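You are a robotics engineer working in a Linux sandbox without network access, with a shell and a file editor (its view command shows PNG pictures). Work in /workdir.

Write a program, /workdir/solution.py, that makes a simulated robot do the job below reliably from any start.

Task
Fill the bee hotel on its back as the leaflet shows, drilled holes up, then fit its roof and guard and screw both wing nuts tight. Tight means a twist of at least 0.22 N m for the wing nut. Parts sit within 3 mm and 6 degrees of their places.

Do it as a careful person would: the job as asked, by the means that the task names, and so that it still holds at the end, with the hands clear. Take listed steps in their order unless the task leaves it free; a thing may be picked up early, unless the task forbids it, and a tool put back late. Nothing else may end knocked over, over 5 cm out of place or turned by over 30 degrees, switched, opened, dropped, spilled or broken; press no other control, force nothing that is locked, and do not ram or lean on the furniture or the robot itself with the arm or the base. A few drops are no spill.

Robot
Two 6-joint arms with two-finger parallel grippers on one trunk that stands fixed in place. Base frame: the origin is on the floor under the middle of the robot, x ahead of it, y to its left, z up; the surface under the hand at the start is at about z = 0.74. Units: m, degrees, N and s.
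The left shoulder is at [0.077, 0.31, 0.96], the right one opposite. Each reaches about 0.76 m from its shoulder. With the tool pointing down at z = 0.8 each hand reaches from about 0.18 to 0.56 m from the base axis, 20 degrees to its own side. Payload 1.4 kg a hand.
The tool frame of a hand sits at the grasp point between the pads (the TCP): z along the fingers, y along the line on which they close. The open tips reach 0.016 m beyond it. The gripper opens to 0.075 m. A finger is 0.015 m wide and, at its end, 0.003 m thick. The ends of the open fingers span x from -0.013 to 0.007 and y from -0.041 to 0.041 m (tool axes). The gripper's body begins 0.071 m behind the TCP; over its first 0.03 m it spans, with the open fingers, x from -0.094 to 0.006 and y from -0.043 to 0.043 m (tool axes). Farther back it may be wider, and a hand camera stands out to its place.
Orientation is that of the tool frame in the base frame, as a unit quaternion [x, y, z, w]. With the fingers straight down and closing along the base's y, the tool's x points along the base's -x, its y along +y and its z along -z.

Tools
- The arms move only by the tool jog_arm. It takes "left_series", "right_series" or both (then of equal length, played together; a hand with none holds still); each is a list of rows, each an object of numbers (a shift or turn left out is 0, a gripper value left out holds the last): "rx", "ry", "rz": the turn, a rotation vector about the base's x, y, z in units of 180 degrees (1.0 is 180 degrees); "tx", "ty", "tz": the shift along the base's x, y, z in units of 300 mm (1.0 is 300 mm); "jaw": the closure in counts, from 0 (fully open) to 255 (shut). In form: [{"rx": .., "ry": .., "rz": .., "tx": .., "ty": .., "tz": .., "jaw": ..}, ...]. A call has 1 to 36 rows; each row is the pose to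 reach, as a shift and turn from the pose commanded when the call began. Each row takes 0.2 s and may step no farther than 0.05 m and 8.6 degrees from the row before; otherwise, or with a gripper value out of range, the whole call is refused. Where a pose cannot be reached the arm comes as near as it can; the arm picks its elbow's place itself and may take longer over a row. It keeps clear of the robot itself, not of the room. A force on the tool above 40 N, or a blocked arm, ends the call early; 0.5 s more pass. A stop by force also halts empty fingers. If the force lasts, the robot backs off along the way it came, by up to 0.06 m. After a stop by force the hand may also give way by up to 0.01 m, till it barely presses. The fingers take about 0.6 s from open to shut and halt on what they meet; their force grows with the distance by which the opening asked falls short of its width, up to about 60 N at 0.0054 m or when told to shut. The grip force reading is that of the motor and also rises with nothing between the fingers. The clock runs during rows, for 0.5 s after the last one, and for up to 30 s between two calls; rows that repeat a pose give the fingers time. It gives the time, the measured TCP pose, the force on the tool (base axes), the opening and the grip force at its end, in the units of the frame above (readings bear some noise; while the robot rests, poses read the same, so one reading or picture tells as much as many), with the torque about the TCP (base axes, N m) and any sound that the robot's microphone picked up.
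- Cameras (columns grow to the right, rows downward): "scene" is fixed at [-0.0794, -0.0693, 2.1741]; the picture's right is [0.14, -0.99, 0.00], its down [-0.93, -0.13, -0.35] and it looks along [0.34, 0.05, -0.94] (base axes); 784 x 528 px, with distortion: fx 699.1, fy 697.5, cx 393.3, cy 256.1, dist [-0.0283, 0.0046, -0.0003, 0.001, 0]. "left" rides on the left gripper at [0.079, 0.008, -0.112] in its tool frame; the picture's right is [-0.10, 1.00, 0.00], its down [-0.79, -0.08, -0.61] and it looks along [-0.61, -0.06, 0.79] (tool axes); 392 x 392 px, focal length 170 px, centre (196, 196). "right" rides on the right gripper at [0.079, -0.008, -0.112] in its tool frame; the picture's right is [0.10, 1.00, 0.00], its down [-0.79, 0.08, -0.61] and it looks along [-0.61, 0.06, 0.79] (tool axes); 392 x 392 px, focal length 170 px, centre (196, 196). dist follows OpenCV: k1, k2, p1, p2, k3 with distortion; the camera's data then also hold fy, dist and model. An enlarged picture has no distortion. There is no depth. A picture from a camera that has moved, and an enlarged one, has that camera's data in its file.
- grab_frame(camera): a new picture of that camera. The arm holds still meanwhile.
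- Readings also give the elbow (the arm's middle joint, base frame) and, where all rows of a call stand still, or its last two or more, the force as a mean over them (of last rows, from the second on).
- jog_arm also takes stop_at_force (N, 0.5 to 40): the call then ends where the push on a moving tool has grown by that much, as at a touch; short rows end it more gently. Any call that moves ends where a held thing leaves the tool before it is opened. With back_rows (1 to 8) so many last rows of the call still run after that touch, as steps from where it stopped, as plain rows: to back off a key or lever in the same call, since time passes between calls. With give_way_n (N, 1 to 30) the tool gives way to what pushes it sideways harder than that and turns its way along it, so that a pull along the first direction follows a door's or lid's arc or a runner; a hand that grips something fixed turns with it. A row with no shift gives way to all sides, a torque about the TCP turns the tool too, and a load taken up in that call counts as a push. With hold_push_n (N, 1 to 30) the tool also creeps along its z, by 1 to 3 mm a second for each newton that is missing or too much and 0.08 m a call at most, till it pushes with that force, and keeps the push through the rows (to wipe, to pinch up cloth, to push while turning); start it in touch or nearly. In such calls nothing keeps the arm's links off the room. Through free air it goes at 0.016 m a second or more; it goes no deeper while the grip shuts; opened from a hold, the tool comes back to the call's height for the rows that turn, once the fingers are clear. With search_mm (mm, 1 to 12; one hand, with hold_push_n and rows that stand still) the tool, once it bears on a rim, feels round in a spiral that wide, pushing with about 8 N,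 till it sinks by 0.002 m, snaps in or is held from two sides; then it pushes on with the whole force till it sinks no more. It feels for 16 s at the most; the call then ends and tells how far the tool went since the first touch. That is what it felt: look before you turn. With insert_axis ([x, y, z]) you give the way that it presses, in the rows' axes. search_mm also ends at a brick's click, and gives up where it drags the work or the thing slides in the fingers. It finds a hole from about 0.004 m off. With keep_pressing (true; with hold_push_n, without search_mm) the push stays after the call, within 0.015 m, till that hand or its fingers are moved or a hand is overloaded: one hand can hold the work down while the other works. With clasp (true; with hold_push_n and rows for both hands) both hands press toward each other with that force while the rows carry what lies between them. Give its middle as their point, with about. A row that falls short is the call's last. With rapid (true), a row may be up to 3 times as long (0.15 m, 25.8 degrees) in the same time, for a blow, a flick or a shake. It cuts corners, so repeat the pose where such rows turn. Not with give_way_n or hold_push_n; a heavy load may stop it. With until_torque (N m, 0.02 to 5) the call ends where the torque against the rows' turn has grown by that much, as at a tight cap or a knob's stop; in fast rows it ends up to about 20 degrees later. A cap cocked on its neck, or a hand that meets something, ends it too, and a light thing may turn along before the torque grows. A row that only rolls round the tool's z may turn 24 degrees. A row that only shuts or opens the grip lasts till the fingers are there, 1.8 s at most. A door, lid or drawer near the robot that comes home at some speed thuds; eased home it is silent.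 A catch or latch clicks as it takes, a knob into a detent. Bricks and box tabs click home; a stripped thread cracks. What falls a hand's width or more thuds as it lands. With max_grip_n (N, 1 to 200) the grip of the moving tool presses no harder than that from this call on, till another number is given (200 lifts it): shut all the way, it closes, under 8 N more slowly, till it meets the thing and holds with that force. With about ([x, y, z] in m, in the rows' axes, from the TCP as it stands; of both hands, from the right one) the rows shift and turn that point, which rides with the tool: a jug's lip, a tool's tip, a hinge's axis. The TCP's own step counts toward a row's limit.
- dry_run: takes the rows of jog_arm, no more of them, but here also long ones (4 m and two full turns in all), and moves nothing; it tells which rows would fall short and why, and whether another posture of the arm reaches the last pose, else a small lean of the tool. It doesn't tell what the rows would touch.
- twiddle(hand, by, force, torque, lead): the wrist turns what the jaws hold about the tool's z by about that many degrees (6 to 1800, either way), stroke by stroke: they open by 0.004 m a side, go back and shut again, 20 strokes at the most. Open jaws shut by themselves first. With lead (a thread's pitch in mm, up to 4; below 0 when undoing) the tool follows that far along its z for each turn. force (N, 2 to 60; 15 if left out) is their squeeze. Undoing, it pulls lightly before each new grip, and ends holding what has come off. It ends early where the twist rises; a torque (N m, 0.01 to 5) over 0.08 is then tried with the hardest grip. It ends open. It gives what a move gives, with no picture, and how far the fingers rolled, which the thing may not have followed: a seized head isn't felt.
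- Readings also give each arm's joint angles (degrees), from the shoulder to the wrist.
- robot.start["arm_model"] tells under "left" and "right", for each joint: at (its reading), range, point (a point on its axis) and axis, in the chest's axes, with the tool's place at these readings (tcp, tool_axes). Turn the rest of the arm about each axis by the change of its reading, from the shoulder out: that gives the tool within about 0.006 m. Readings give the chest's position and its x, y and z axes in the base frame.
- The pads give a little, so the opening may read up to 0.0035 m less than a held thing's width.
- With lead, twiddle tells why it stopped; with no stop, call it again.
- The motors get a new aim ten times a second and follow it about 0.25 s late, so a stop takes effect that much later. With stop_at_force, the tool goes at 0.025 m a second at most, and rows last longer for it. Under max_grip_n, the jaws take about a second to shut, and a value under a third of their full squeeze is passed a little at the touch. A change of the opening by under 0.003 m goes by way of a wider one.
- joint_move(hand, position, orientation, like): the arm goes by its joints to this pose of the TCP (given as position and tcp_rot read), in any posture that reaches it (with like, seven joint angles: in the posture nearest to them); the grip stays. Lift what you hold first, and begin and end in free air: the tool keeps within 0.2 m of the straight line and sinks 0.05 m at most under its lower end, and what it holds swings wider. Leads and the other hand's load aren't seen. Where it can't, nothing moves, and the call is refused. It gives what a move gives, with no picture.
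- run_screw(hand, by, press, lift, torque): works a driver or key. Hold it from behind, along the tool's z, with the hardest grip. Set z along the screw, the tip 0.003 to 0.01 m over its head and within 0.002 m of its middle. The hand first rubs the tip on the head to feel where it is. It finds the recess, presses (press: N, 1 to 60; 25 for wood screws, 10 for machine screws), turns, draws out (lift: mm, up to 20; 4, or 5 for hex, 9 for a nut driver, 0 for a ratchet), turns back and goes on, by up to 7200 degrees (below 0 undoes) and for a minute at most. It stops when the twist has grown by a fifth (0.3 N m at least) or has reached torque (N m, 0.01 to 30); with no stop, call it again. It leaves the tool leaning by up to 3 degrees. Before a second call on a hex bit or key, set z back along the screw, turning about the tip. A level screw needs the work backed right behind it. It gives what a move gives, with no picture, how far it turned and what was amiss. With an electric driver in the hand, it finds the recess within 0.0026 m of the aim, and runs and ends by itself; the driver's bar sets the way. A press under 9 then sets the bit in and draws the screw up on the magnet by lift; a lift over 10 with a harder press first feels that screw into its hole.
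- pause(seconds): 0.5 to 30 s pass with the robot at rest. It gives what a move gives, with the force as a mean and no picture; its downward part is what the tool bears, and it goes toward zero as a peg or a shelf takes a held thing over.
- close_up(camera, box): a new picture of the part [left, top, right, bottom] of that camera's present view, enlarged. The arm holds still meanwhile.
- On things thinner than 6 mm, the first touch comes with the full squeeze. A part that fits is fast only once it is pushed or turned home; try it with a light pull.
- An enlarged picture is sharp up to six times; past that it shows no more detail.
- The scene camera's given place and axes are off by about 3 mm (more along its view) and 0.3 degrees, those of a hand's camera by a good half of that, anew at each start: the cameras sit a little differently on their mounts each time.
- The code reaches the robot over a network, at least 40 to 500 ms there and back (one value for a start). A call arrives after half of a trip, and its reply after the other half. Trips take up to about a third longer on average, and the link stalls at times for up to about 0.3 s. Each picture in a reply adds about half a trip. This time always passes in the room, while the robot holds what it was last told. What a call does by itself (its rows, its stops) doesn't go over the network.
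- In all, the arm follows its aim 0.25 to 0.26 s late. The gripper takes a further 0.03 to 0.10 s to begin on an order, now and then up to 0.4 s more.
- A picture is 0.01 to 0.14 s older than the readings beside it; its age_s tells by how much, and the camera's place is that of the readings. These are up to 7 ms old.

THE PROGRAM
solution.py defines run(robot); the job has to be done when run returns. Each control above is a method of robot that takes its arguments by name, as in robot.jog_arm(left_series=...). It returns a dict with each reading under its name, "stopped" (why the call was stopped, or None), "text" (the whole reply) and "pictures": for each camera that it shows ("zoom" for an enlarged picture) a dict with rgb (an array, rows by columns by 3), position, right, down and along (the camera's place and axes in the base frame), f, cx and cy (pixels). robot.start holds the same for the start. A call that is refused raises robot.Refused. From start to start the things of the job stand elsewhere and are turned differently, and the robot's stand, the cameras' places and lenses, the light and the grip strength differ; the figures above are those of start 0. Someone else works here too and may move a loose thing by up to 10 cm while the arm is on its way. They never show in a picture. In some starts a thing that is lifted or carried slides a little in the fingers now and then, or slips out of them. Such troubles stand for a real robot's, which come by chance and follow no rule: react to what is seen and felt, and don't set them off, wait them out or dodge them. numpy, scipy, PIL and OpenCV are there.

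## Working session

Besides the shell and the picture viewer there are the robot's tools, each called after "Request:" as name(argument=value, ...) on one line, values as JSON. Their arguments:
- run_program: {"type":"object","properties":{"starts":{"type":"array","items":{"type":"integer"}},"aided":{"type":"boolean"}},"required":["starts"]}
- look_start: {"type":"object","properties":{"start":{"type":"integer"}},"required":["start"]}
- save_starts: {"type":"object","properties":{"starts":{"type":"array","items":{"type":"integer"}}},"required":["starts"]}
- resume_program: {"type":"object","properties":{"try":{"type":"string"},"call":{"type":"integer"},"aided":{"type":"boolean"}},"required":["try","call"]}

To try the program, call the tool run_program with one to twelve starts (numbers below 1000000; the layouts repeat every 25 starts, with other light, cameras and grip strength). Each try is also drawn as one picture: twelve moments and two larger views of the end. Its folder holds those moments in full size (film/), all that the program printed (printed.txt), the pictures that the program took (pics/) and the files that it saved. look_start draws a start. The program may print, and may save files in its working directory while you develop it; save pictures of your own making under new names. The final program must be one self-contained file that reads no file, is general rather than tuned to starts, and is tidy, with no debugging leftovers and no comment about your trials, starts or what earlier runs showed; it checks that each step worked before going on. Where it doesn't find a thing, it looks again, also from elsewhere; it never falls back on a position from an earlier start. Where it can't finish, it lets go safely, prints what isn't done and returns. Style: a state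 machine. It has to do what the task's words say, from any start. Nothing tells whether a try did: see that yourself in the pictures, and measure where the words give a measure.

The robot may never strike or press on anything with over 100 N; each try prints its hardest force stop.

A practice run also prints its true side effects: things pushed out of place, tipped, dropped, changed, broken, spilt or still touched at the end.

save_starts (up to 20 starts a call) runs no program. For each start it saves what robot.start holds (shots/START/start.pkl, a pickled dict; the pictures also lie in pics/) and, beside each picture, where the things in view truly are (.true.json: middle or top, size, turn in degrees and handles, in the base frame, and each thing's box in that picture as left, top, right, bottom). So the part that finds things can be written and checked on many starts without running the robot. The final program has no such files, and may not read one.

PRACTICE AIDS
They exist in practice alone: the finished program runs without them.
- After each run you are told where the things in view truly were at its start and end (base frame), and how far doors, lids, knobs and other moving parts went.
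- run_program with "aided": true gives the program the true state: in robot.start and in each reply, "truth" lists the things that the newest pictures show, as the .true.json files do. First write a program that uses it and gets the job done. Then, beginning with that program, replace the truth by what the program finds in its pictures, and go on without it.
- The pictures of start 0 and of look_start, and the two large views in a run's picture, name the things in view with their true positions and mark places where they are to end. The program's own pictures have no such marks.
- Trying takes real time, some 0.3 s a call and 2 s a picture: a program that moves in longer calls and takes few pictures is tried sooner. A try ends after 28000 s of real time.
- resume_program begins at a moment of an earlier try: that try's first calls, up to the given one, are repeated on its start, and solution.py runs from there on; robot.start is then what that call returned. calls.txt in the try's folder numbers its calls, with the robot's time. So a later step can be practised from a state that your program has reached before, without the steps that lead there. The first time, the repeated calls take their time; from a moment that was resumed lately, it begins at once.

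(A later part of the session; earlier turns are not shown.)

Request:
run_program(starts=[204,229,210,207,215,211,236,203,205,206,208,209])

```text
start 204: the program ran to its end; ended at 967 s after 498 calls; force stops 0; side effects: none; picture: runs/035_start204/film.png
truly, at the start (base frame, m): hotel case middle [0.402, 0.036, 0.787], turned -29.0 degrees; long divider middle [0.605, 0.39, 0.777], turned -90.0 degrees; short divider middle [0.55, 0.39, 0.777], turned -90.0 degrees; bamboo cane middle [0.419, 0.578, 0.769], turned -123.0 degrees; bamboo cane middle [0.499, 0.558, 0.769], turned -125.0 degrees; bamboo cane middle [0.376, 0.548, 0.769], turned -74.0 degrees; bamboo cane middle [0.44, 0.178, 0.769], turned -143.0 degrees; bamboo cane middle [0.559, 0.264, 0.777], turned 179.0 degrees; bamboo cane middle [0.514, 0.249, 0.777], turned -108.0 degrees; nesting tube middle [0.492, 0.145, 0.751], turned -178.0 degrees; nesting tube middle [0.43, 0.307, 0.777], turned -69.0 degrees; nesting tube middle [0.274, 0.163, 0.751], turned 125.0 degrees; nesting tube middle [0.702, 0.324, 0.769], turned -172.0 degrees; drilled block middle [0.327, 0.328, 0.777], turned 2.0 degrees; drilled block middle [0.373, 0.435, 0.777], turned 176.0 degrees; birch log middle [0.598, 0.169, 0.773], turned -110.0 degrees
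truly, at the end (base frame, m): hotel case middle [0.364, 0.016, 0.787], turned -89.0 degrees; long divider middle [0.605, 0.39, 0.777], turned -90.0 degrees; bamboo cane middle [0.419, 0.578, 0.769], turned -123.0 degrees; bamboo cane middle [0.499, 0.558, 0.769], turned -125.0 degrees; bamboo cane middle [0.376, 0.548, 0.769], turned -74.0 degrees; bamboo cane middle [0.44, 0.178, 0.769], turned -143.0 degrees; bamboo cane middle [0.559, 0.264, 0.777], turned 179.0 degrees; bamboo cane middle [0.514, 0.249, 0.777], turned -108.0 degrees; nesting tube middle [0.492, 0.145, 0.751], turned -178.0 degrees; nesting tube middle [0.43, 0.307, 0.777], turned -69.0 degrees; nesting tube middle [0.274, 0.163, 0.751], turned 125.0 degrees; nesting tube middle [0.702, 0.324, 0.769], turned -172.0 degrees; drilled block middle [0.327, 0.328, 0.777], turned 2.0 degrees; drilled block middle [0.373, 0.435, 0.777], turned 176.0 degrees; birch log middle [0.598, 0.169, 0.773], turned -110.0 degrees; gable roof middle [0.574, -0.362, 0.791], turned -110.0 degrees
carry: the wing nut left the fingers
pick: stopped in row 1 (right hand): the held thing left the tool; the commanded pose is now the measured one
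pick: the fingers missed the wing nut
stopped

start 229: the program ran to its end; ended at 565 s after 335 calls; force stops 0; side effects: none; picture: runs/035_start229/film.png
truly, at the start (base frame, m): hotel case middle [0.402, 0.036, 0.787], turned -29.0 degrees; long divider middle [0.605, 0.39, 0.777], turned -90.0 degrees; short divider middle [0.55, 0.39, 0.777], turned -90.0 degrees; bamboo cane middle [0.419, 0.578, 0.769], turned -123.0 degrees; bamboo cane middle [0.499, 0.558, 0.769], turned -125.0 degrees; bamboo cane middle [0.376, 0.548, 0.769], turned -74.0 degrees; bamboo cane middle [0.44, 0.178, 0.769], turned -143.0 degrees; bamboo cane middle [0.559, 0.264, 0.777], turned 179.0 degrees; bamboo cane middle [0.514, 0.249, 0.777], turned -108.0 degrees; nesting tube middle [0.492, 0.145, 0.751], turned -178.0 degrees; nesting tube middle [0.43, 0.307, 0.777], turned -69.0 degrees; nesting tube middle [0.274, 0.163, 0.751], turned 125.0 degrees; nesting tube middle [0.702, 0.324, 0.769], turned -172.0 degrees; drilled block middle [0.327, 0.328, 0.777], turned 2.0 degrees; drilled block middle [0.373, 0.435, 0.777], turned 176.0 degrees; birch log middle [0.598, 0.169, 0.773], turned -110.0 degrees
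truly, at the end (base frame, m): hotel case middle [0.385, 0.029, 0.787], turned 60.0 degrees; long divider middle [0.605, 0.39, 0.777], turned -90.0 degrees; short divider middle [0.55, 0.39, 0.777], turned -90.0 degrees; bamboo cane middle [0.419, 0.578, 0.769], turned -123.0 degrees; bamboo cane middle [0.499, 0.558, 0.769], turned -125.0 degrees; bamboo cane middle [0.376, 0.548, 0.769], turned -74.0 degrees; bamboo cane middle [0.44, 0.178, 0.769], turned -143.0 degrees; bamboo cane middle [0.559, 0.264, 0.777], turned 179.0 degrees; bamboo cane middle [0.514, 0.249, 0.777], turned -108.0 degrees; nesting tube middle [0.492, 0.145, 0.751], turned -178.0 degrees; nesting tube middle [0.43, 0.307, 0.777], turned -69.0 degrees; nesting tube middle [0.274, 0.163, 0.751], turned 125.0 degrees; nesting tube middle [0.702, 0.324, 0.769], turned -172.0 degrees; drilled block middle [0.373, 0.435, 0.777], turned 176.0 degrees; birch log middle [0.598, 0.169, 0.773], turned -110.0 degrees; gable roof middle [0.574, -0.362, 0.791], turned -110.0 degrees
pick: stopped in row 1 (right hand): the held thing left the tool; the commanded pose is now the measured one
pick: the fingers missed the wing nut
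pick: the fingers missed the wing nut
The bee hotel is filled, and its roof, guard and nuts are on.

start 210: the program ran to its end; ended at 514 s after 283 calls; force stops 0; side effects: none; picture: runs/035_start210/film.png
truly, at the start (base frame, m): hotel case middle [0.447, 0.024, 0.787], turned 94.0 degrees; long divider middle [0.605, 0.34, 0.777], turned -90.0 degrees; short divider middle [0.55, 0.34, 0.777], turned -90.0 degrees; bamboo cane middle [0.457, 0.198, 0.777], turned -45.0 degrees; bamboo cane middle [0.28, 0.28, 0.769], turned -82.0 degrees; bamboo cane middle [0.318, 0.052, 0.769], turned -122.0 degrees; bamboo cane middle [0.531, 0.196, 0.777], turned -55.0 degrees; bamboo cane middle [0.617, 0.08, 0.769], turned -7.0 degrees; bamboo cane middle [0.483, 0.39, 0.777], turned -18.0 degrees; nesting tube middle [0.41, 0.163, 0.777], turned 173.0 degrees; nesting tube middle [0.32, 0.108, 0.769], turned 35.0 degrees; nesting tube middle [0.299, 0.215, 0.769], turned 162.0 degrees; nesting tube middle [0.286, 0.477, 0.751], turned -168.0 degrees; drilled block middle [0.459, 0.478, 0.769], turned 146.0 degrees; drilled block middle [0.559, 0.484, 0.755], turned -130.0 degrees; birch log middle [0.49, 0.275, 0.777], turned 147.0 degrees
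truly, at the end (base frame, m): hotel case middle [0.405, -0.01, 0.787], turned 60.0 degrees; long divider middle [0.605, 0.34, 0.777], turned -90.0 degrees; short divider middle [0.55, 0.34, 0.777], turned -90.0 degrees; bamboo cane middle [0.457, 0.198, 0.777], turned -45.0 degrees; bamboo cane middle [0.28, 0.28, 0.769], turned -82.0 degrees; bamboo cane middle [0.318, 0.052, 0.769], turned -122.0 degrees; bamboo cane middle [0.531, 0.196, 0.777], turned -55.0 degrees; bamboo cane middle [0.617, 0.08, 0.769], turned -7.0 degrees; bamboo cane middle [0.483, 0.39, 0.777], turned -18.0 degrees; nesting tube middle [0.41, 0.163, 0.777], turned 173.0 degrees; nesting tube middle [0.32, 0.108, 0.769], turned 35.0 degrees; nesting tube middle [0.299, 0.215, 0.769], turned 162.0 degrees; nesting tube middle [0.286, 0.477, 0.751], turned -168.0 degrees; drilled block middle [0.459, 0.478, 0.769], turned 146.0 degrees; drilled block middle [0.559, 0.484, 0.755], turned -130.0 degrees; birch log middle [0.49, 0.275, 0.777], turned 147.0 degrees
pick: the wing nut left the fingers
pick: the wing nut left the fingers
The bee hotel is filled, and its roof, guard and nuts are on.

start 207: the program ran to its end; ended at 432 s after 216 calls; force stops 0; side effects: none; picture: runs/035_start207/film.png
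truly, at the start (base frame, m): hotel case middle [0.367, -0.019, 0.787], turned -91.0 degrees; long divider middle [0.555, 0.29, 0.777], turned -90.0 degrees; short divider middle [0.5, 0.29, 0.777], turned -90.0 degrees; bamboo cane middle [0.352, 0.181, 0.777], turned 74.0 degrees; bamboo cane middle [0.451, 0.29, 0.777], turned 155.0 degrees; bamboo cane middle [0.468, 0.429, 0.748], turned -179.0 degrees; bamboo cane middle [0.582, 0.203, 0.777], turned 94.0 degrees; bamboo cane middle [0.372, 0.439, 0.769], turned -159.0 degrees; bamboo cane middle [0.553, -0.107, 0.769], turned -127.0 degrees; nesting tube middle [0.371, 0.482, 0.769], turned -19.0 degrees; nesting tube middle [0.25, 0.018, 0.769], turned 111.0 degrees; nesting tube middle [0.566, 0.041, 0.751], turned -5.0 degrees; nesting tube middle [0.679, 0.282, 0.769], turned -114.0 degrees; drilled block middle [0.649, 0.389, 0.769], turned -161.0 degrees; drilled block middle [0.463, 0.122, 0.777], turned 85.0 degrees; birch log middle [0.411, 0.372, 0.777], turned -158.0 degrees
truly, at the end (base frame, m): hotel case middle [0.367, -0.019, 0.787], turned -91.0 degrees; long divider middle [0.555, 0.29, 0.777], turned -90.0 degrees; short divider middle [0.5, 0.29, 0.777], turned -90.0 degrees; bamboo cane middle [0.352, 0.181, 0.777], turned 74.0 degrees; bamboo cane middle [0.451, 0.29, 0.777], turned 155.0 degrees; bamboo cane middle [0.468, 0.429, 0.748], turned -179.0 degrees; bamboo cane middle [0.582, 0.203, 0.777], turned 94.0 degrees; bamboo cane middle [0.372, 0.439, 0.769], turned -159.0 degrees; bamboo cane middle [0.553, -0.107, 0.769], turned -127.0 degrees; nesting tube middle [0.371, 0.482, 0.769], turned -19.0 degrees; nesting tube middle [0.25, 0.018, 0.769], turned 111.0 degrees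; nesting tube middle [0.566, 0.041, 0.751], turned -5.0 degrees; nesting tube middle [0.679, 0.282, 0.769], turned -114.0 degrees; drilled block middle [0.649, 0.389, 0.769], turned -161.0 degrees; drilled block middle [0.463, 0.122, 0.777], turned 85.0 degrees; birch log middle [0.411, 0.372, 0.777], turned -158.0 degrees
carry: the wing nut left the fingers
no view from the side: left hand out of reach, approached as far as the arm can
The bee hotel is filled, and its roof, guard and nuts are on.

start 215: the program ran to its end; ended at 884 s after 579 calls; force stops 0; side effects: none; picture: runs/035_start215/film.png
truly, at the start (base frame, m): hotel case middle [0.442, -0.119, 0.787], turned -100.0 degrees; long divider middle [0.555, 0.24, 0.777], turned -90.0 degrees; short divider middle [0.5, 0.24, 0.777], turned -90.0 degrees; bamboo cane middle [0.313, 0.077, 0.777], turned 36.0 degrees; bamboo cane middle [0.5, 0.126, 0.777], turned 24.0 degrees; bamboo cane middle [0.537, 0.009, 0.769], turned -39.0 degrees; bamboo cane middle [0.264, 0.003, 0.769], turned -31.0 degrees; bamboo cane middle [0.447, 0.403, 0.769], turned 92.0 degrees; bamboo cane middle [0.485, 0.01, 0.769], turned 3.0 degrees; nesting tube middle [0.573, 0.134, 0.777], turned 132.0 degrees; nesting tube middle [0.697, 0.25, 0.769], turned -122.0 degrees; nesting tube middle [0.625, 0.211, 0.751], turned 89.0 degrees; nesting tube middle [0.273, 0.391, 0.769], turned -47.0 degrees; drilled block middle [0.546, 0.393, 0.769], turned 172.0 degrees; drilled block middle [0.292, -0.054, 0.769], turned -115.0 degrees; birch log middle [0.374, 0.053, 0.777], turned -111.0 degrees
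truly, at the end (base frame, m): hotel case middle [0.34, -0.098, 0.787], turned -120.0 degrees; long divider middle [0.555, 0.24, 0.777], turned -90.0 degrees; short divider middle [0.5, 0.24, 0.777], turned -90.0 degrees; bamboo cane middle [0.313, 0.077, 0.777], turned 36.0 degrees; bamboo cane middle [0.5, 0.126, 0.777], turned 24.0 degrees; bamboo cane middle [0.537, 0.009, 0.769], turned -39.0 degrees; bamboo cane middle [0.264, 0.003, 0.769], turned -31.0 degrees; bamboo cane middle [0.447, 0.403, 0.769], turned 92.0 degrees; bamboo cane middle [0.485, 0.01, 0.769], turned 3.0 degrees; nesting tube middle [0.573, 0.134, 0.777], turned 132.0 degrees; nesting tube middle [0.697, 0.25, 0.769], turned -122.0 degrees; nesting tube middle [0.625, 0.211, 0.751], turned 89.0 degrees; nesting tube middle [0.273, 0.391, 0.769], turned -47.0 degrees; drilled block middle [0.546, 0.393, 0.769], turned 172.0 degrees; drilled block middle [0.284, -0.617, 0.769], turned -120.0 degrees; birch log middle [0.374, 0.053, 0.777], turned -111.0 degrees
pick: the wing nut left the fingers
Not done: 1 x wing nut.

start 211: the program ran to its end; ended at 428 s after 206 calls; force stops 0; side effects: none; picture: runs/035_start211/film.png
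truly, at the start (base frame, m): hotel case middle [0.387, -0.061, 0.787], turned -171.0 degrees; long divider middle [0.605, 0.29, 0.777], turned -90.0 degrees; short divider middle [0.55, 0.29, 0.777], turned -90.0 degrees; bamboo cane middle [0.803, 0.216, 0.769], turned -138.0 degrees; bamboo cane middle [0.387, 0.131, 0.777], turned 13.0 degrees; bamboo cane middle [0.576, 0.037, 0.769], turned 102.0 degrees; bamboo cane middle [0.472, 0.462, 0.769], turned 123.0 degrees; bamboo cane middle [0.332, 0.274, 0.777], turned 179.0 degrees; bamboo cane middle [0.422, 0.159, 0.777], turned -6.0 degrees; nesting tube middle [0.299, 0.209, 0.769], turned 102.0 degrees; nesting tube middle [0.437, 0.374, 0.777], turned 143.0 degrees; nesting tube middle [0.519, -0.006, 0.769], turned -16.0 degrees; nesting tube middle [0.366, 0.445, 0.769], turned 56.0 degrees; drilled block middle [0.553, 0.112, 0.777], turned 164.0 degrees; drilled block middle [0.495, 0.402, 0.775], turned -178.0 degrees; birch log middle [0.66, 0.205, 0.773], turned -91.0 degrees
truly, at the end (base frame, m): hotel case middle [0.385, -0.029, 0.787], turned 90.0 degrees; long divider middle [0.605, 0.29, 0.777], turned -90.0 degrees; short divider middle [0.55, 0.29, 0.777], turned -90.0 degrees; bamboo cane middle [0.408, -0.065, 0.781], turned -99.0 degrees; bamboo cane middle [0.387, 0.131, 0.777], turned 13.0 degrees; bamboo cane middle [0.576, 0.037, 0.769], turned 102.0 degrees; bamboo cane middle [0.472, 0.462, 0.769], turned 123.0 degrees; bamboo cane middle [0.332, 0.274, 0.777], turned 179.0 degrees; bamboo cane middle [0.422, 0.159, 0.777], turned -6.0 degrees; nesting tube middle [0.299, 0.209, 0.769], turned 102.0 degrees; nesting tube middle [0.437, 0.374, 0.777], turned 143.0 degrees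; nesting tube middle [0.519, -0.006, 0.769], turned -16.0 degrees; nesting tube middle [0.366, 0.445, 0.769], turned 56.0 degrees; drilled block middle [0.553, 0.112, 0.777], turned 164.0 degrees; drilled block middle [0.495, 0.402, 0.775], turned -179.0 degrees; birch log middle [0.66, 0.205, 0.773], turned -91.0 degrees
The bee hotel is filled, and its roof, guard and nuts are on.

start 236: the program ran to its end; ended at 356 s after 195 calls; force stops 0; side effects: none; picture: runs/035_start236/film.png
truly, at the start (base frame, m): hotel case middle [0.387, -0.061, 0.787], turned -171.0 degrees; long divider middle [0.605, 0.29, 0.777], turned -90.0 degrees; short divider middle [0.55, 0.29, 0.777], turned -90.0 degrees; bamboo cane middle [0.803, 0.216, 0.769], turned -138.0 degrees; bamboo cane middle [0.387, 0.131, 0.777], turned 13.0 degrees; bamboo cane middle [0.576, 0.037, 0.769], turned 102.0 degrees; bamboo cane middle [0.472, 0.462, 0.769], turned 123.0 degrees; bamboo cane middle [0.332, 0.274, 0.777], turned 179.0 degrees; bamboo cane middle [0.422, 0.159, 0.777], turned -6.0 degrees; nesting tube middle [0.299, 0.209, 0.769], turned 102.0 degrees; nesting tube middle [0.437, 0.374, 0.777], turned 143.0 degrees; nesting tube middle [0.519, -0.006, 0.769], turned -16.0 degrees; nesting tube middle [0.366, 0.445, 0.769], turned 56.0 degrees; drilled block middle [0.553, 0.112, 0.777], turned 164.0 degrees; drilled block middle [0.495, 0.402, 0.775], turned -178.0 degrees; birch log middle [0.66, 0.205, 0.773], turned -91.0 degrees
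truly, at the end (base frame, m): hotel case middle [0.384, -0.028, 0.787], turned 90.0 degrees; long divider middle [0.605, 0.29, 0.777], turned -90.0 degrees; short divider middle [0.55, 0.29, 0.777], turned -90.0 degrees; bamboo cane middle [0.803, 0.216, 0.769], turned -138.0 degrees; bamboo cane middle [0.387, 0.131, 0.777], turned 13.0 degrees; bamboo cane middle [0.406, -0.066, 0.781], turned 85.0 degrees; bamboo cane middle [0.472, 0.462, 0.769], turned 123.0 degrees; bamboo cane middle [0.422, 0.159, 0.777], turned -6.0 degrees; nesting tube middle [0.437, 0.374, 0.777], turned 143.0 degrees; nesting tube middle [0.519, -0.006, 0.769], turned -16.0 degrees; drilled block middle [0.553, 0.112, 0.777], turned 164.0 degrees; drilled block middle [0.495, 0.402, 0.775], turned -178.0 degrees; birch log middle [0.66, 0.205, 0.773], turned -91.0 degrees; gable roof middle [0.557, -0.414, 0.791], turned 77.0 degrees; mesh guard middle [0.351, -0.257, 0.765], turned 172.0 degrees; wing nut middle [0.467, -0.471, 0.758], turned 123.0 degrees
The bee hotel is filled, and its roof, guard and nuts are on.

start 203: the program ran to its end; ended at 479 s after 224 calls; force stops 0; side effects: none; picture: runs/035_start203/film.png
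truly, at the start (base frame, m): hotel case middle [0.476, -0.005, 0.787], turned -90.0 degrees; long divider middle [0.605, 0.34, 0.777], turned -90.0 degrees; short divider middle [0.55, 0.34, 0.777], turned -90.0 degrees; bamboo cane middle [0.368, 0.489, 0.769], turned -175.0 degrees; bamboo cane middle [0.374, 0.419, 0.777], turned 127.0 degrees; bamboo cane middle [0.588, 0.198, 0.777], turned -164.0 degrees; bamboo cane middle [0.675, 0.273, 0.769], turned -116.0 degrees; bamboo cane middle [0.421, 0.36, 0.777], turned 176.0 degrees; bamboo cane middle [0.445, 0.49, 0.769], turned -174.0 degrees; nesting tube middle [0.287, 0.372, 0.769], turned 127.0 degrees; nesting tube middle [0.316, 0.097, 0.769], turned -31.0 degrees; nesting tube middle [0.37, 0.378, 0.777], turned -5.0 degrees; nesting tube middle [0.364, 0.046, 0.769], turned 69.0 degrees; drilled block middle [0.292, 0.449, 0.773], turned 88.0 degrees; drilled block middle [0.393, 0.307, 0.777], turned 57.0 degrees; birch log middle [0.532, 0.223, 0.777], turned 166.0 degrees
truly, at the end (base frame, m): hotel case middle [0.363, 0.02, 0.787], turned -91.0 degrees; long divider middle [0.605, 0.34, 0.777], turned -90.0 degrees; short divider middle [0.55, 0.34, 0.777], turned -90.0 degrees; bamboo cane middle [0.368, 0.489, 0.769], turned -175.0 degrees; bamboo cane middle [0.374, 0.419, 0.777], turned 127.0 degrees; bamboo cane middle [0.588, 0.198, 0.777], turned -164.0 degrees; bamboo cane middle [0.675, 0.273, 0.769], turned -116.0 degrees; bamboo cane middle [0.421, 0.36, 0.777], turned 176.0 degrees; bamboo cane middle [0.445, 0.49, 0.769], turned -174.0 degrees; nesting tube middle [0.287, 0.372, 0.769], turned 127.0 degrees; nesting tube middle [0.347, 0.572, 0.769], turned 15.0 degrees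; nesting tube middle [0.37, 0.378, 0.777], turned -5.0 degrees; nesting tube middle [0.38, 0.216, 0.777], turned 144.0 degrees; drilled block middle [0.292, 0.449, 0.773], turned 88.0 degrees; drilled block middle [0.393, 0.307, 0.777], turned 57.0 degrees; birch log middle [0.532, 0.223, 0.777], turned 166.0 degrees
The bee hotel is filled, and its roof, guard and nuts are on.

start 205: the program ran to its end; ended at 494 s after 261 calls; force stops 0; side effects: none; picture: runs/035_start205/film.png
truly, at the start (base frame, m): hotel case middle [0.392, -0.01, 0.787], turned -122.0 degrees; long divider middle [0.605, 0.34, 0.777], turned -90.0 degrees; short divider middle [0.55, 0.34, 0.777], turned -90.0 degrees; bamboo cane middle [0.294, 0.418, 0.769], turned 139.0 degrees; bamboo cane middle [0.354, 0.392, 0.777], turned -43.0 degrees; bamboo cane middle [0.541, 0.475, 0.748], turned 180.0 degrees; bamboo cane middle [0.614, 0.131, 0.769], turned 103.0 degrees; bamboo cane middle [0.543, 0.228, 0.777], turned -137.0 degrees; bamboo cane middle [0.565, -0.036, 0.769], turned -146.0 degrees; nesting tube middle [0.276, 0.129, 0.751], turned 113.0 degrees; nesting tube middle [0.416, 0.378, 0.777], turned 98.0 degrees; nesting tube middle [0.693, 0.385, 0.769], turned 137.0 degrees; nesting tube middle [0.561, 0.147, 0.777], turned -33.0 degrees; drilled block middle [0.435, 0.489, 0.755], turned 64.0 degrees; drilled block middle [0.474, 0.264, 0.777], turned 149.0 degrees; birch log middle [0.48, 0.196, 0.777], turned -1.0 degrees
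truly, at the end (base frame, m): hotel case middle [0.39, -0.004, 0.787], turned 61.0 degrees; long divider middle [0.394, -0.007, 0.781], turned -119.0 degrees; short divider middle [0.394, -0.006, 0.781], turned 151.0 degrees; bamboo cane middle [0.294, 0.418, 0.769], turned 139.0 degrees; bamboo cane middle [0.354, 0.392, 0.777], turned -43.0 degrees; bamboo cane middle [0.541, 0.475, 0.748], turned 180.0 degrees; bamboo cane middle [0.614, 0.131, 0.769], turned 103.0 degrees; bamboo cane middle [0.543, 0.228, 0.777], turned -137.0 degrees; bamboo cane middle [0.565, -0.036, 0.769], turned -146.0 degrees; nesting tube middle [0.276, 0.129, 0.751], turned 113.0 degrees; nesting tube middle [0.416, 0.378, 0.777], turned 98.0 degrees; nesting tube middle [0.693, 0.385, 0.769], turned 137.0 degrees; nesting tube middle [0.561, 0.147, 0.777], turned -33.0 degrees; drilled block middle [0.435, 0.489, 0.755], turned 64.0 degrees; drilled block middle [0.474, 0.264, 0.777], turned 149.0 degrees; birch log middle [0.48, 0.196, 0.777], turned -1.0 degrees
carry: dropped on purpose
The bee hotel is filled, and its roof, guard and nuts are on.

start 206: the program ran to its end; ended at 514 s after 281 calls; force stops 0; side effects: none; picture: runs/035_start206/film.png
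truly, at the start (base frame, m): hotel case middle [0.475, -0.055, 0.787], turned -90.0 degrees; long divider middle [0.605, 0.29, 0.777], turned -90.0 degrees; short divider middle [0.55, 0.29, 0.777], turned -90.0 degrees; bamboo cane middle [0.327, 0.014, 0.769], turned 163.0 degrees; bamboo cane middle [0.383, 0.324, 0.777], turned -36.0 degrees; bamboo cane middle [0.521, 0.373, 0.777], turned -90.0 degrees; bamboo cane middle [0.498, 0.151, 0.777], turned -45.0 degrees; bamboo cane middle [0.594, -0.147, 0.769], turned -105.0 degrees; bamboo cane middle [0.292, -0.092, 0.769], turned 88.0 degrees; nesting tube middle [0.33, 0.3, 0.777], turned 74.0 degrees; nesting tube middle [0.356, -0.03, 0.769], turned -3.0 degrees; nesting tube middle [0.427, 0.418, 0.769], turned 55.0 degrees; nesting tube middle [0.316, 0.429, 0.769], turned -25.0 degrees; drilled block middle [0.611, 0.063, 0.773], turned 139.0 degrees; drilled block middle [0.531, 0.096, 0.777], turned 88.0 degrees; birch log middle [0.778, 0.269, 0.769], turned -134.0 degrees
truly, at the end (base frame, m): hotel case middle [0.39, -0.034, 0.787], turned 120.0 degrees; long divider middle [0.394, -0.032, 0.781], turned -60.0 degrees; short divider middle [0.393, -0.032, 0.781], turned 30.0 degrees; bamboo cane middle [0.377, 0.158, 0.777], turned 179.0 degrees; bamboo cane middle [0.381, 0.325, 0.777], turned -36.0 degrees; bamboo cane middle [0.497, 0.153, 0.777], turned -45.0 degrees; bamboo cane middle [0.594, -0.147, 0.769], turned -105.0 degrees; bamboo cane middle [0.292, -0.092, 0.769], turned 88.0 degrees; nesting tube middle [0.328, 0.3, 0.777], turned 75.0 degrees; nesting tube middle [0.428, -0.442, 0.777], turned -107.0 degrees; drilled block middle [0.611, 0.064, 0.773], turned 139.0 degrees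; drilled block middle [0.531, 0.098, 0.777], turned 89.0 degrees; birch log middle [0.778, 0.269, 0.769], turned -134.0 degrees; gable roof middle [0.537, -0.507, 0.791], turned -100.0 degrees; mesh guard middle [0.436, -0.274, 0.766], turned -78.0 degrees; wing nut middle [0.336, -0.486, 0.758], turned -146.0 degrees
carry: dropped on purpose
The bee hotel is filled, and its roof, guard and nuts are on.

start 208: the program ran to its end; ended at 516 s after 278 calls; force stops 0; side effects: none; picture: runs/035_start208/film.png
truly, at the start (base frame, m): hotel case middle [0.493, 0.079, 0.787], turned -91.0 degrees; long divider middle [0.655, 0.39, 0.777], turned -90.0 degrees; short divider middle [0.6, 0.39, 0.777], turned -90.0 degrees; bamboo cane middle [0.44, 0.194, 0.777], turned -167.0 degrees; bamboo cane middle [0.474, 0.484, 0.777], turned -7.0 degrees; bamboo cane middle [0.524, 0.42, 0.777], turned 20.0 degrees; bamboo cane middle [0.459, 0.234, 0.777], turned -138.0 degrees; bamboo cane middle [0.332, 0.352, 0.769], turned -17.0 degrees; bamboo cane middle [0.38, -0.011, 0.769], turned -149.0 degrees; nesting tube middle [0.58, 0.197, 0.777], turned 89.0 degrees; nesting tube middle [0.727, 0.362, 0.769], turned -121.0 degrees; nesting tube middle [0.374, 0.133, 0.769], turned -16.0 degrees; nesting tube middle [0.331, 0.266, 0.769], turned 67.0 degrees; drilled block middle [0.519, 0.253, 0.777], turned 44.0 degrees; drilled block middle [0.539, 0.563, 0.769], turned -110.0 degrees; birch log middle [0.686, 0.015, 0.769], turned -22.0 degrees
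truly, at the end (base frame, m): hotel case middle [0.422, 0.057, 0.787], turned 90.0 degrees; long divider middle [0.427, 0.058, 0.781], turned 90.0 degrees; short divider middle [0.427, 0.057, 0.781], turned 180.0 degrees; bamboo cane middle [0.442, 0.195, 0.777], turned -166.0 degrees; bamboo cane middle [0.473, 0.486, 0.777], turned -6.0 degrees; bamboo cane middle [0.461, 0.235, 0.777], turned -138.0 degrees; bamboo cane middle [0.332, 0.352, 0.769], turned -17.0 degrees; bamboo cane middle [0.393, -0.335, 0.777], turned 126.0 degrees; nesting tube middle [0.582, 0.2, 0.777], turned 89.0 degrees; nesting tube middle [0.43, 0.326, 0.777], turned 51.0 degrees; nesting tube middle [0.331, 0.266, 0.769], turned 67.0 degrees; drilled block middle [0.521, 0.255, 0.777], turned 45.0 degrees; drilled block middle [0.539, 0.563, 0.769], turned -110.0 degrees; birch log middle [0.686, 0.015, 0.769], turned -22.0 degrees; gable roof middle [0.659, -0.302, 0.791], turned 107.0 degrees; mesh guard middle [0.422, -0.187, 0.765], turned -15.0 degrees
carry: dropped on purpose
The bee hotel is filled, and its roof, guard and nuts are on.

start 209: the program ran to its end; ended at 448 s after 236 calls; force stops 0; side effects: none; picture: runs/035_start209/film.png
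truly, at the start (base frame, m): hotel case middle [0.447, -0.059, 0.787], turned 15.0 degrees; long divider middle [0.605, 0.29, 0.777], turned -90.0 degrees; short divider middle [0.55, 0.29, 0.777], turned -90.0 degrees; bamboo cane middle [0.281, 0.073, 0.769], turned -159.0 degrees; bamboo cane middle [0.283, 0.355, 0.769], turned -113.0 degrees; bamboo cane middle [0.581, -0.001, 0.769], turned -141.0 degrees; bamboo cane middle [0.507, 0.223, 0.777], turned 53.0 degrees; bamboo cane middle [0.316, -0.148, 0.769], turned -141.0 degrees; bamboo cane middle [0.623, -0.156, 0.769], turned -171.0 degrees; nesting tube middle [0.3, 0.401, 0.769], turned 129.0 degrees; nesting tube middle [0.384, 0.316, 0.777], turned -75.0 degrees; nesting tube middle [0.281, 0.259, 0.769], turned 144.0 degrees; nesting tube middle [0.313, 0.019, 0.769], turned -120.0 degrees; drilled block middle [0.37, 0.449, 0.769], turned 135.0 degrees; drilled block middle [0.726, 0.239, 0.769], turned 96.0 degrees; birch log middle [0.497, 0.079, 0.775], turned 97.0 degrees
truly, at the end (base frame, m): hotel case middle [0.402, -0.062, 0.787], turned 120.0 degrees; long divider middle [0.406, -0.059, 0.781], turned -60.0 degrees; short divider middle [0.406, -0.059, 0.781], turned 30.0 degrees; bamboo cane middle [0.281, 0.073, 0.769], turned -159.0 degrees; bamboo cane middle [0.283, 0.355, 0.769], turned -113.0 degrees; bamboo cane middle [0.581, -0.001, 0.769], turned -141.0 degrees; bamboo cane middle [0.507, 0.224, 0.777], turned 53.0 degrees; bamboo cane middle [0.316, -0.148, 0.769], turned -141.0 degrees; bamboo cane middle [0.623, -0.156, 0.769], turned -171.0 degrees; nesting tube middle [0.3, 0.401, 0.769], turned 129.0 degrees; nesting tube middle [0.383, 0.317, 0.777], turned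 -75.0 degrees; nesting tube middle [0.281, 0.259, 0.769], turned 144.0 degrees; nesting tube middle [0.313, 0.019, 0.769], turned -120.0 degrees; drilled block middle [0.37, 0.449, 0.769], turned 135.0 degrees; drilled block middle [0.726, 0.239, 0.769], turned 96.0 degrees; birch log middle [0.497, 0.079, 0.775], turned 99.0 degrees
carry: dropped on purpose
The bee hotel is filled, and its roof, guard and nuts are on.
```

```bash
cd /workdir
for s in 204 229; do echo == $s; sed -n '/^SURVEY/,$p' runs/035_start$s/log.txt | cut -c1-210 | grep -v '^CHOOSE' | tail -n +3 | head -120; done
```

```text
== 204
    found tray(0.473 0.344 t0 q0.51), leaflet(0.758 0.084 t0 q0.85), board(0.457 -0.255 t0 q0.56), guard(0.386 -0.237 t1 q0.87), roof(0.575 -0.364 t1 q0.83), tube(0.710 0.327 t1 q0.96), tube(0.431 0.309 t0 q0.9
    found  missing {'nesting tube': 1} 1s
    found  missing {'nesting tube': 1} 1s
    found  missing {'nesting tube': 1} 1s
    plan l case (0.401 0.035 0.786) yaw -29 tilt 0 r0.43 lean 0 skew 0 gap 38 -> spot (0.36 0.01) yaw -90 tilt 0 lean 0 cost 7.3 0.4s
INSPECT 143 t274 cpu69 #17
    again 150 q0.88 3 [ 2.7  2.2  0.3 -0.1  0.2  0.3]
    plan l case (0.404 0.038 0.787) yaw -29 tilt 0 r0.43 lean 0 skew 0 gap 38 -> spot (0.36 0.01) yaw -90 tilt 0 lean 0 cost 7.3 0.4s
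PICK 150 t292 cpu70 #17
    glance 153 q0.90 [-1.8 -5.   1.2 -0.6  0.2 -0.5]
    glance 155 q0.90 [ 0.7  0.6  0.2 -0.1 -0.   0.2]
    grasp 159 [ 0.8 -1.7  1.4 -0.1 -0.2  0.1] gap 15.9 of 15.7 sag [ 0.   0.1 -0.4  0.2  0.  -0.1]
CARRY 159 t310 cpu70 #17
     load q0.93 [ 0.7 -0.9  0.7  0.1  0.1  0.1]  
    plan l wing nut (0.544 -0.102 0.749) yaw 91 tilt 47 r0.63 lean 48 skew 14 gap 36 -> place lean 0 cost 9.6 0.4s
INSPECT 166 t327 cpu71 #17
    again 170 q0.93 2 [ 2.4 -2.2  5.1 -0.3  0.9 -1.9]
    plan l wing nut (0.546 -0.105 0.754) yaw 90 tilt 47 r0.63 lean 48 skew 14 gap 36 -> place lean 0 cost 10.0 0.0s
PICK 170 t337 cpu77 #17
    glance 174 q0.57 [-1.8 -2.6 -0.   0.7  0.2  0.5]
    grasp 178 [ 2.7 -0.2  8.4 -0.4 -0.4 -0.1] gap 13.1 of 14.4 sag [-0.2  0.2 -0.6  0.3 -0.  -0. ]
CARRY 178 t363 cpu77 #17
      ! 179 stopped in row 6 (left hand): the held thing left the tool; the commanded pose is now the measured one
  SETBACK 180 Slip the wing nut left the fingers
RECOVER 180 t367 cpu77 #17
SEARCH 182 t369 cpu77 #17
    jump 183 left [ 0.2 -0.2  0.1 -0.1 -0.1  0. ]
    jump 185 right [-0.6  1.3  0.6  0.1 -0.1 -0. ]
    found nut(0.517 -0.099 t90 q0.88) missing {} 1s
    plan r wing nut (0.444 -0.424 0.745) yaw 1 tilt 90 r0.40 lean 20 skew 0 gap 57 -> spot (0.32 -0.56) yaw 30 tilt 22 lean 49 cost 18.1 1.1s
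INSPECT 193 t393 cpu79 #17
    again 197 q0.95 2 [ 1.4 -1.6 -0.9 -1.1  0.7  1.1]
    plan r wing nut (0.445 -0.426 0.744) yaw 1 tilt 89 r0.41 lean 19 skew 0 gap 57 -> spot (0.32 -0.56) yaw 30 tilt 22 lean 49 cost 18.1 0.2s
PICK 197 t405 cpu83 #17
    glance 200 q0.61 [-0.2  0.7 -0.8 -0.2  0.1 -0. ]
      ! 202 stopped in row 1 (right hand): the held thing left the tool; the commanded pose is now the measured one
    grasp 202 [-0.7  0.4  3.8  0.2 -0.   0.1] gap 18.8 of 34.6 sag [-0.  -0.  -0.1 -0.   0.1 -0. ]
  SETBACK 202 Setback stopped in row 1 (right hand): the held thing left the tool; the commanded pose is now the measured one
RECOVER 202 t422 cpu83 #17
    plan r wing nut (0.445 -0.425 0.744) yaw 1 tilt 89 r0.40 lean 19 skew 0 gap 57 -> spot (0.32 -0.56) yaw 30 tilt 22 lean 49 cost 20.1 1.4s
INSPECT 204 t426 cpu85 #17
    jump 205 right [ 0.8 -0.2  0.8  0.  -0.1 -0. ]
    again 209 q0.89 2 [  9.1  -3.5   2.1  36.7 -10.   20. ]
    plan r wing nut (0.454 -0.428 0.746) yaw 28 tilt 122 r0.41 lean 8 skew 14 gap 46 -> spot (0.33 -0.57) yaw -135 tilt 107 lean 18 cost 37.5 0.1s
PICK 209 t437 cpu88 #17
    glance 212 q0.61 [-0.6 -1.7 -1.4 -1.2 -0.  -0.5]
    grasp 216 [ 1.   0.1  3.6  0.1 -0.1 -0.1] gap 33.0 of 35.4 sag [-0.  -0.1  0.1 -0.1  0.  -0.1]
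CARRY 216 t458 cpu88 #17
     load q0.26 [-0.8 -0.6 -0.2  0.1 -0.1 -0.1]  
    plan r wing nut (0.368 -0.456 0.747) yaw -72 tilt 107 r0.35 lean 52 skew 0 gap 57 -> spot (0.32 -0.57) yaw 150 tilt 12 lean 43 cost 17.6 1.2s
INSPECT 223 t473 cpu90 #17
    again 227 q0.95 2 [  0.7   3.9  -1.5 -24.2   6.3  16.7]
    plan r wing nut (0.369 -0.452 0.746) yaw -52 tilt 90 r0.34 lean 40 skew 0 gap 57 -> spot (0.37 -0.46) yaw -165 tilt 12 lean 39 cost 16.8 0.4s
PICK 227 t485 cpu93 #17
    glance 230 q0.54 [ 0.1  2.7 -0.8  0.3  0.3  0.7]
    grasp 232 [-1.4 -0.8  3.2 -0.2 -0.  -0.3] gap 28.9 of 34.6 sag [-0.1 -0.1  0.1 -0.1 -0.  -0.1]
  SETBACK 232 Setback the fingers missed the wing nut
RECOVER 232 t500 cpu93 #17
    plan r wing nut (0.369 -0.450 0.745) yaw -51 tilt 90 r0.34 lean 20 skew 0 gap 57 -> spot (0.32 -0.56) yaw 60 tilt 22 lean 49 cost 18.6 1.4s
INSPECT 234 t505 cpu95 #17
    again 238 q0.94 2 [-0.6  1.6 -0.7  0.4 -0.1 -6.2]
    plan r wing nut (0.368 -0.448 0.744) yaw -58 tilt 90 r0.34 lean 20 skew 0 gap 57 -> spot (0.32 -0.56) yaw 60 tilt 22 lean 49 cost 18.8 0.5s
PICK 238 t513 cpu99 #17
    glance 241 q0.57 [-0.8  0.   0.3 -0.4  0.3 -0.5]
    grasp 244 [-1.3  1.5  2.7  0.3 -0.3  0.1] gap 32.7 of 34.6 sag [ 0.  -0.1  0.1 -0.1 -0.  -0. ]
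CARRY 244 t533 cpu99 #17
     load q0.30 [-0.7  0.6 -0.3  0.  -0.5 -0.1]  
    plan r wing nut (0.320 -0.565 0.752) yaw 30 tilt 22 r0.37 lean 22 skew 0 gap 25 -> place lean 0 cost 3.9 0.0s
INSPECT 251 t550 cpu99 #17
    again 255 q0.95 2 [ -4.2   3.1  -3.9  19.  -29.6 176.1]
    plan r wing nut (0.316 -0.562 0.748) yaw -150 tilt 1 r0.37 lean 1 skew 0 gap 36 -> place lean 0 cost 1.4 0.0s
PICK 255 t557 cpu102 #17
    glance 258 q0.61 [-0.3  1.4  0.8 -0.3 -0.   0.9]
    grasp 261 [ 0.3 -0.7  0.4 -0.1 -0.  -0.2] gap 14.0 of 14.4 sag [ 0.1 -0.   0.1 -0.1 -0.   0. ]
CARRY 261 t575 cpu102 #17
    jump 264 left [-0.2  1.1  2.1  0.1 -0.1 -0. ]
    side q0.89 [ 1.8 -1.9  0.2 -0.5 -0.3 -0.3] across 0.77
    hotel 263 q0.91 [-0.7  2.1 -0.2  0.3  0.2  0.6] both q0.69 [-0.1  1.  -1.   0.3  1.3  0.1]  foot [-1.6 -2.7 47.7]
    hotel 270 q0.91 [-0.6  1.3  0.3  0.1 -0.1  0.2] load q0.60 [ 0.3 -0.1 -0.3  0.1  0.2  0. ]  foot [ 1.  -0.8 25.5]
    hotel 273 q0.91 [ 0.1 -0.5  0.   0.   0.  -0.1] load q0.62 [ 0.1  0.  -0.1 -0.1  0.2  0.1]  foot [-0.2 -1.1 25.5]
    lower 276 goal 6 ok (-0.6 -0.2 8) (-0.6 0.1 5)
SCREW 279 t609 cpu104 #17
    hotel 281 q0.90 [ 0.1 -0.2  0.2 -0.   0.  -0.1]
    part 282 q0.70 [ 0.5  0.2  5.8 -0.7 -0.3 -1.1]
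    nut seen True
    plan NONE
SURVEY 282 t610 cpu105 #18
    again 371 q0.90 66 [ 0.9 -0.6  0.2 -0.4 -0.  -0.3]
    found tray(0.473 0.344 t0 q0.51), leaflet(0.758 0.084 t0 q0.85), board(0.457 -0.255 t0 q0.56) missing {'wing nut': 1} 13s
    found tray(0.473 0.344 t0 q0.51), leaflet(0.758 0.084 t0 q0.85), board(0.457 -0.255 t0 q0.56) missing {'wing nut': 1} 8s
    found  missing {'wing nut': 1} 4s
    found  missing {'wing nut': 1} 6s
    found  missing {'wing nut': 1} 5s
    plan NONE
SURVEY 389 t783 cpu143 #18
    again 478 q0.86 66 [-0.6 -0.3 -1.  -0.   0.1  0. ]
    found tray(0.473 0.344 t0 q0.51), leaflet(0.758 0.084 t0 q0.85), board(0.457 -0.255 t0 q0.56) missing {'wing nut': 1} 15s
    found tray(0.473 0.344 t0 q0.51), leaflet(0.758 0.084 t0 q0.85), board(0.457 -0.255 t0 q0.56) missing {'wing nut': 1} 7s
    found  missing {'wing nut': 1} 4s
    found  missing {'wing nut': 1} 2s
    found nut(0.518 -0.099 t90 q0.92) missing {} 1s
END 498 t967 cpu174 ['270832']
== 229
    found tray(0.473 0.341 t0 q0.58), leaflet(0.760 0.083 t0 q0.92), board(0.458 -0.255 t0 q0.57), guard(0.384 -0.237 t1 q0.85), roof(0.575 -0.364 t1 q0.91), cane(0.564 0.267 t1 q1.02), tube(0.711 0.328 t1 q0.9
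    plan l case (0.402 0.036 0.786) yaw -29 tilt 0 r0.43 lean 0 skew 0 gap 38 -> spot (0.39 0.03) yaw 60 tilt 0 lean 0 cost 7.1 0.4s
INSPECT 120 t158 cpu70 #17
    again 126 q0.90 3 [ 1.5  1.1 -0.1 -0.1 -0.2 -0.1]
    plan l case (0.403 0.037 0.786) yaw -29 tilt 0 r0.43 lean 0 skew 0 gap 38 -> spot (0.39 0.03) yaw 60 tilt 0 lean 0 cost 7.1 0.4s
PICK 126 t199 cpu70 #17
    glance 129 q0.88 [-0.8 -1.9  1.4 -0.3 -0.  -0.2]
    grasp 133 [ 0.5 -0.3  1.8 -0.  -0.3  0.1] gap 15.6 of 15.9 sag [-0.1 -0.  -0.   0.  -0.1 -0.1]
CARRY 133 t212 cpu70 #17
     load q0.92 [-1.3 -0.7 -0.1  0.1  0.2  0.1]  
    plan r wing nut (0.444 -0.424 0.745) yaw 3 tilt 90 r0.40 lean 20 skew 0 gap 57 -> spot (0.32 -0.56) yaw 30 tilt 22 lean 49 cost 18.1 0.7s
INSPECT 141 t231 cpu72 #17
    again 146 q0.97 2 [ 1.5 -1.8  1.1 -0.   0.  -1.6]
    plan r wing nut (0.445 -0.426 0.746) yaw 1 tilt 90 r0.41 lean 20 skew 0 gap 57 -> spot (0.32 -0.56) yaw 30 tilt 22 lean 49 cost 18.1 0.2s
PICK 146 t244 cpu77 #17
    glance 149 q0.62 [-0.8  1.8 -1.9 -0.5 -0.1  0.9]
      ! 151 stopped in row 1 (right hand): the held thing left the tool; the commanded pose is now the measured one
    grasp 151 [-2.   0.2  2.9  0.5  0.1 -0.4] gap 9.0 of 34.6 sag [-0.1 -0.1  0.3 -0.3 -0.   0. ]
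  SETBACK 151 Setback stopped in row 1 (right hand): the held thing left the tool; the commanded pose is now the measured one
RECOVER 151 t262 cpu77 #17
    plan r wing nut (0.445 -0.424 0.744) yaw 2 tilt 90 r0.40 lean 20 skew 0 gap 57 -> spot (0.32 -0.56) yaw 30 tilt 22 lean 49 cost 20.0 0.5s
INSPECT 153 t266 cpu78 #17
    jump 154 right [-0.3  0.2 -1.5  0.   0.1  0. ]
    again 158 q0.96 2 [ -6.4   4.5   2.3   0.5   0.  -20.6]
    plan r wing nut (0.438 -0.419 0.746) yaw -19 tilt 90 r0.40 lean 40 skew 0 gap 57 -> spot (0.32 -0.56) yaw -90 tilt 12 lean 39 cost 17.0 0.3s
PICK 158 t275 cpu83 #17
    glance 161 q0.61 [-1.2  3.7 -0.5  0.4 -0.7 -0.1]
    grasp 163 [ 0.2  0.1  2.2 -0.  -0.1 -0.2] gap 26.4 of 34.6 sag [-0.1 -0.1  0.1 -0.  -0.  -0.1]
  SETBACK 163 Setback the fingers missed the wing nut
RECOVER 163 t291 cpu83 #17
    plan r wing nut (0.437 -0.416 0.745) yaw -18 tilt 91 r0.39 lean 41 skew 0 gap 57 -> spot (0.32 -0.56) yaw -90 tilt 12 lean 39 cost 19.5 0.5s
INSPECT 165 t296 cpu83 #17
    again 169 q0.95 2 [  6.6   1.5   5.9 -17.5  74.   -8.7]
    plan r wing nut (0.443 -0.414 0.751) yaw -93 tilt 54 r0.40 lean 34 skew 0 gap 36 -> place lean 20 cost 6.4 0.0s
PICK 169 t303 cpu88 #17
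    glance 172 q0.59 [-0.1 -2.3 -0.2  0.3 -0.5 -1. ]
    grasp 175 [ 0.2  1.1  0.6 -0.3  0.1  0.5] gap 14.0 of 14.4 sag [-0.  -0.   0.   0.  -0.   0.1]
CARRY 175 t322 cpu88 #17
    jump 178 left [ 0.8  2.   1.2  0.7 -0.3 -0.3]
    side q0.90 [-2.2  1.4 -3.2  0.3  0.2  0.2] across 0.77
    hotel 177 q0.84 [ 1.4  2.   0.8  0.1 -0.1 -0.2] both q0.65 [ 1.5  0.9 -1.3 -0.7 -0.4 -1.3] SLID foot [-1.2  2.5 44.6]
    hotel 184 q0.84 [-1.3  1.1  0.3  0.1  0.2  0.3] load q0.63 [-0.2  0.1  0.3 -0.2 -0.   0.1]  foot [-1.4 -0.6 23.9]
    hotel 187 q0.82 [ 1.3 -0.9  0.1 -0.1 -0.1 -0.2] load q0.64 [-0.2  0.   0.3 -0.2 -0.   0. ]  foot [-0.9  1.3 22.3]
    lower 190 goal 6 ok (0.7 0.4 7) (0.7 0.3 5)
SCREW 193 t352 cpu89 #17
    hotel 195 q0.85 [-0.3  0.3 -0.5 -0.1 -0.2  0.1]
    part 196 q0.65 [ 0.8  0.7  5.4  0.5 -0.1 -0.4]
    nut seen True
    plan NONE
SURVEY 196 t353 cpu90 #18
    again 285 q0.91 66 [-0.9 -0.2 -0.1  0.   0.2  0.1]
    found tray(0.473 0.341 t0 q0.58), leaflet(0.760 0.083 t0 q0.92), board(0.458 -0.255 t0 q0.57), nut(0.540 -0.105 t90 q0.62) missing {} 14s
    plan r wing nut (0.540 -0.105 0.746) yaw -116 tilt 90 r0.52 lean 20 skew 0 gap 57 -> spot (0.37 -0.55) yaw -75 tilt 29 lean 43 cost 19.9 0.6s
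INSPECT 285 t435 cpu106 #18
    again 290 q0.96 2 [  4.8   2.1   4.4  72.3 -42.  -83.6]
    plan l wing nut (0.545 -0.102 0.750) yaw 89 tilt 46 r0.63 lean 47 skew 14 gap 36 -> place lean 0 cost 9.2 0.0s
PICK 290 t463 cpu110 #18
    glance 295 q0.56 [ 2.2 -6.9  2.   0.1 -0.1  1.1]
    glance 297 q0.57 [-0.2 -0.   0.   0.5  0.5 -0.3]
    grasp 299 [ 4.8 -5.5 12.9 -1.3 -1.8 -0.2] gap 3.4 of 14.4 sag [ 0.1 -0.2  0.4 -0.4 -0.1  0. ]
  SETBACK 299 Setback the fingers missed the wing nut
RECOVER 299 t491 cpu110 #18
    plan r wing nut (0.547 -0.109 0.752) yaw 90 tilt 46 r0.52 lean 16 skew 7 gap 36 -> place lean 30 cost 11.8 0.2s
INSPECT 301 t495 cpu111 #18
    again 306 q0.93 2 [ -0.7   9.5  -2.6  11.8 -13.9   9.3]
    plan r wing nut (0.546 -0.100 0.750) yaw 88 tilt 36 r0.53 lean 19 skew 0 gap 36 -> place lean 20 cost 5.1 0.0s
PICK 306 t510 cpu114 #18
    glance 310 q0.59 [-0.7 -0.9  0.2  0.3 -0.4  1.2]
    grasp 313 [ 0.8  3.   2.8  0.1 -0.6  0.1] gap 14.1 of 14.4 sag [ 0.1 -0.1  0.2 -0.2  0.   0. ]
CARRY 313 t531 cpu115 #18
    side q0.92 [ 1.1 -1.   0.1 -0.1  0.2 -0.2] across 0.70
    hotel 315 q0.87 [-0.7  0.9 -0.7  0.3 -0.   0.2] both q0.63 [ 0.   1.  -1.   0.4 -0.4  0.6]  foot [-2.4  2.5 47.5]
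    hotel 321 q0.85 [-0.8  0.4 -0.3 -0.1 -0.   0.2] load q0.55 [-0.3 -0.1  0.2  0.3 -0.3 -0.1]  foot [-0.4  1.2 25.2]
    hotel 324 q0.87 [ 0.4 -0.4  0.2  0.   0.  -0.1] load q0.51 [-0.2 -0.1  0.1  0.4 -0.2 -0. ]  foot [-0.2  1.1 26.6]
    lower 327 goal 6 ok (-0.5 0.3 13) (0.3 -0.2 5)
SCREW 330 t558 cpu116 #18
    hotel 332 q0.86 [ 0.2 -0.4  0.  -0.1 -0.1 -0.2]
    part 333 q0.52 [-0.1  0.2  6.6  0.   0.3 -0.1]
    nut seen True
FINISH 333 t559 cpu116 #19
END 335 t565 cpu116 ['266860']
```

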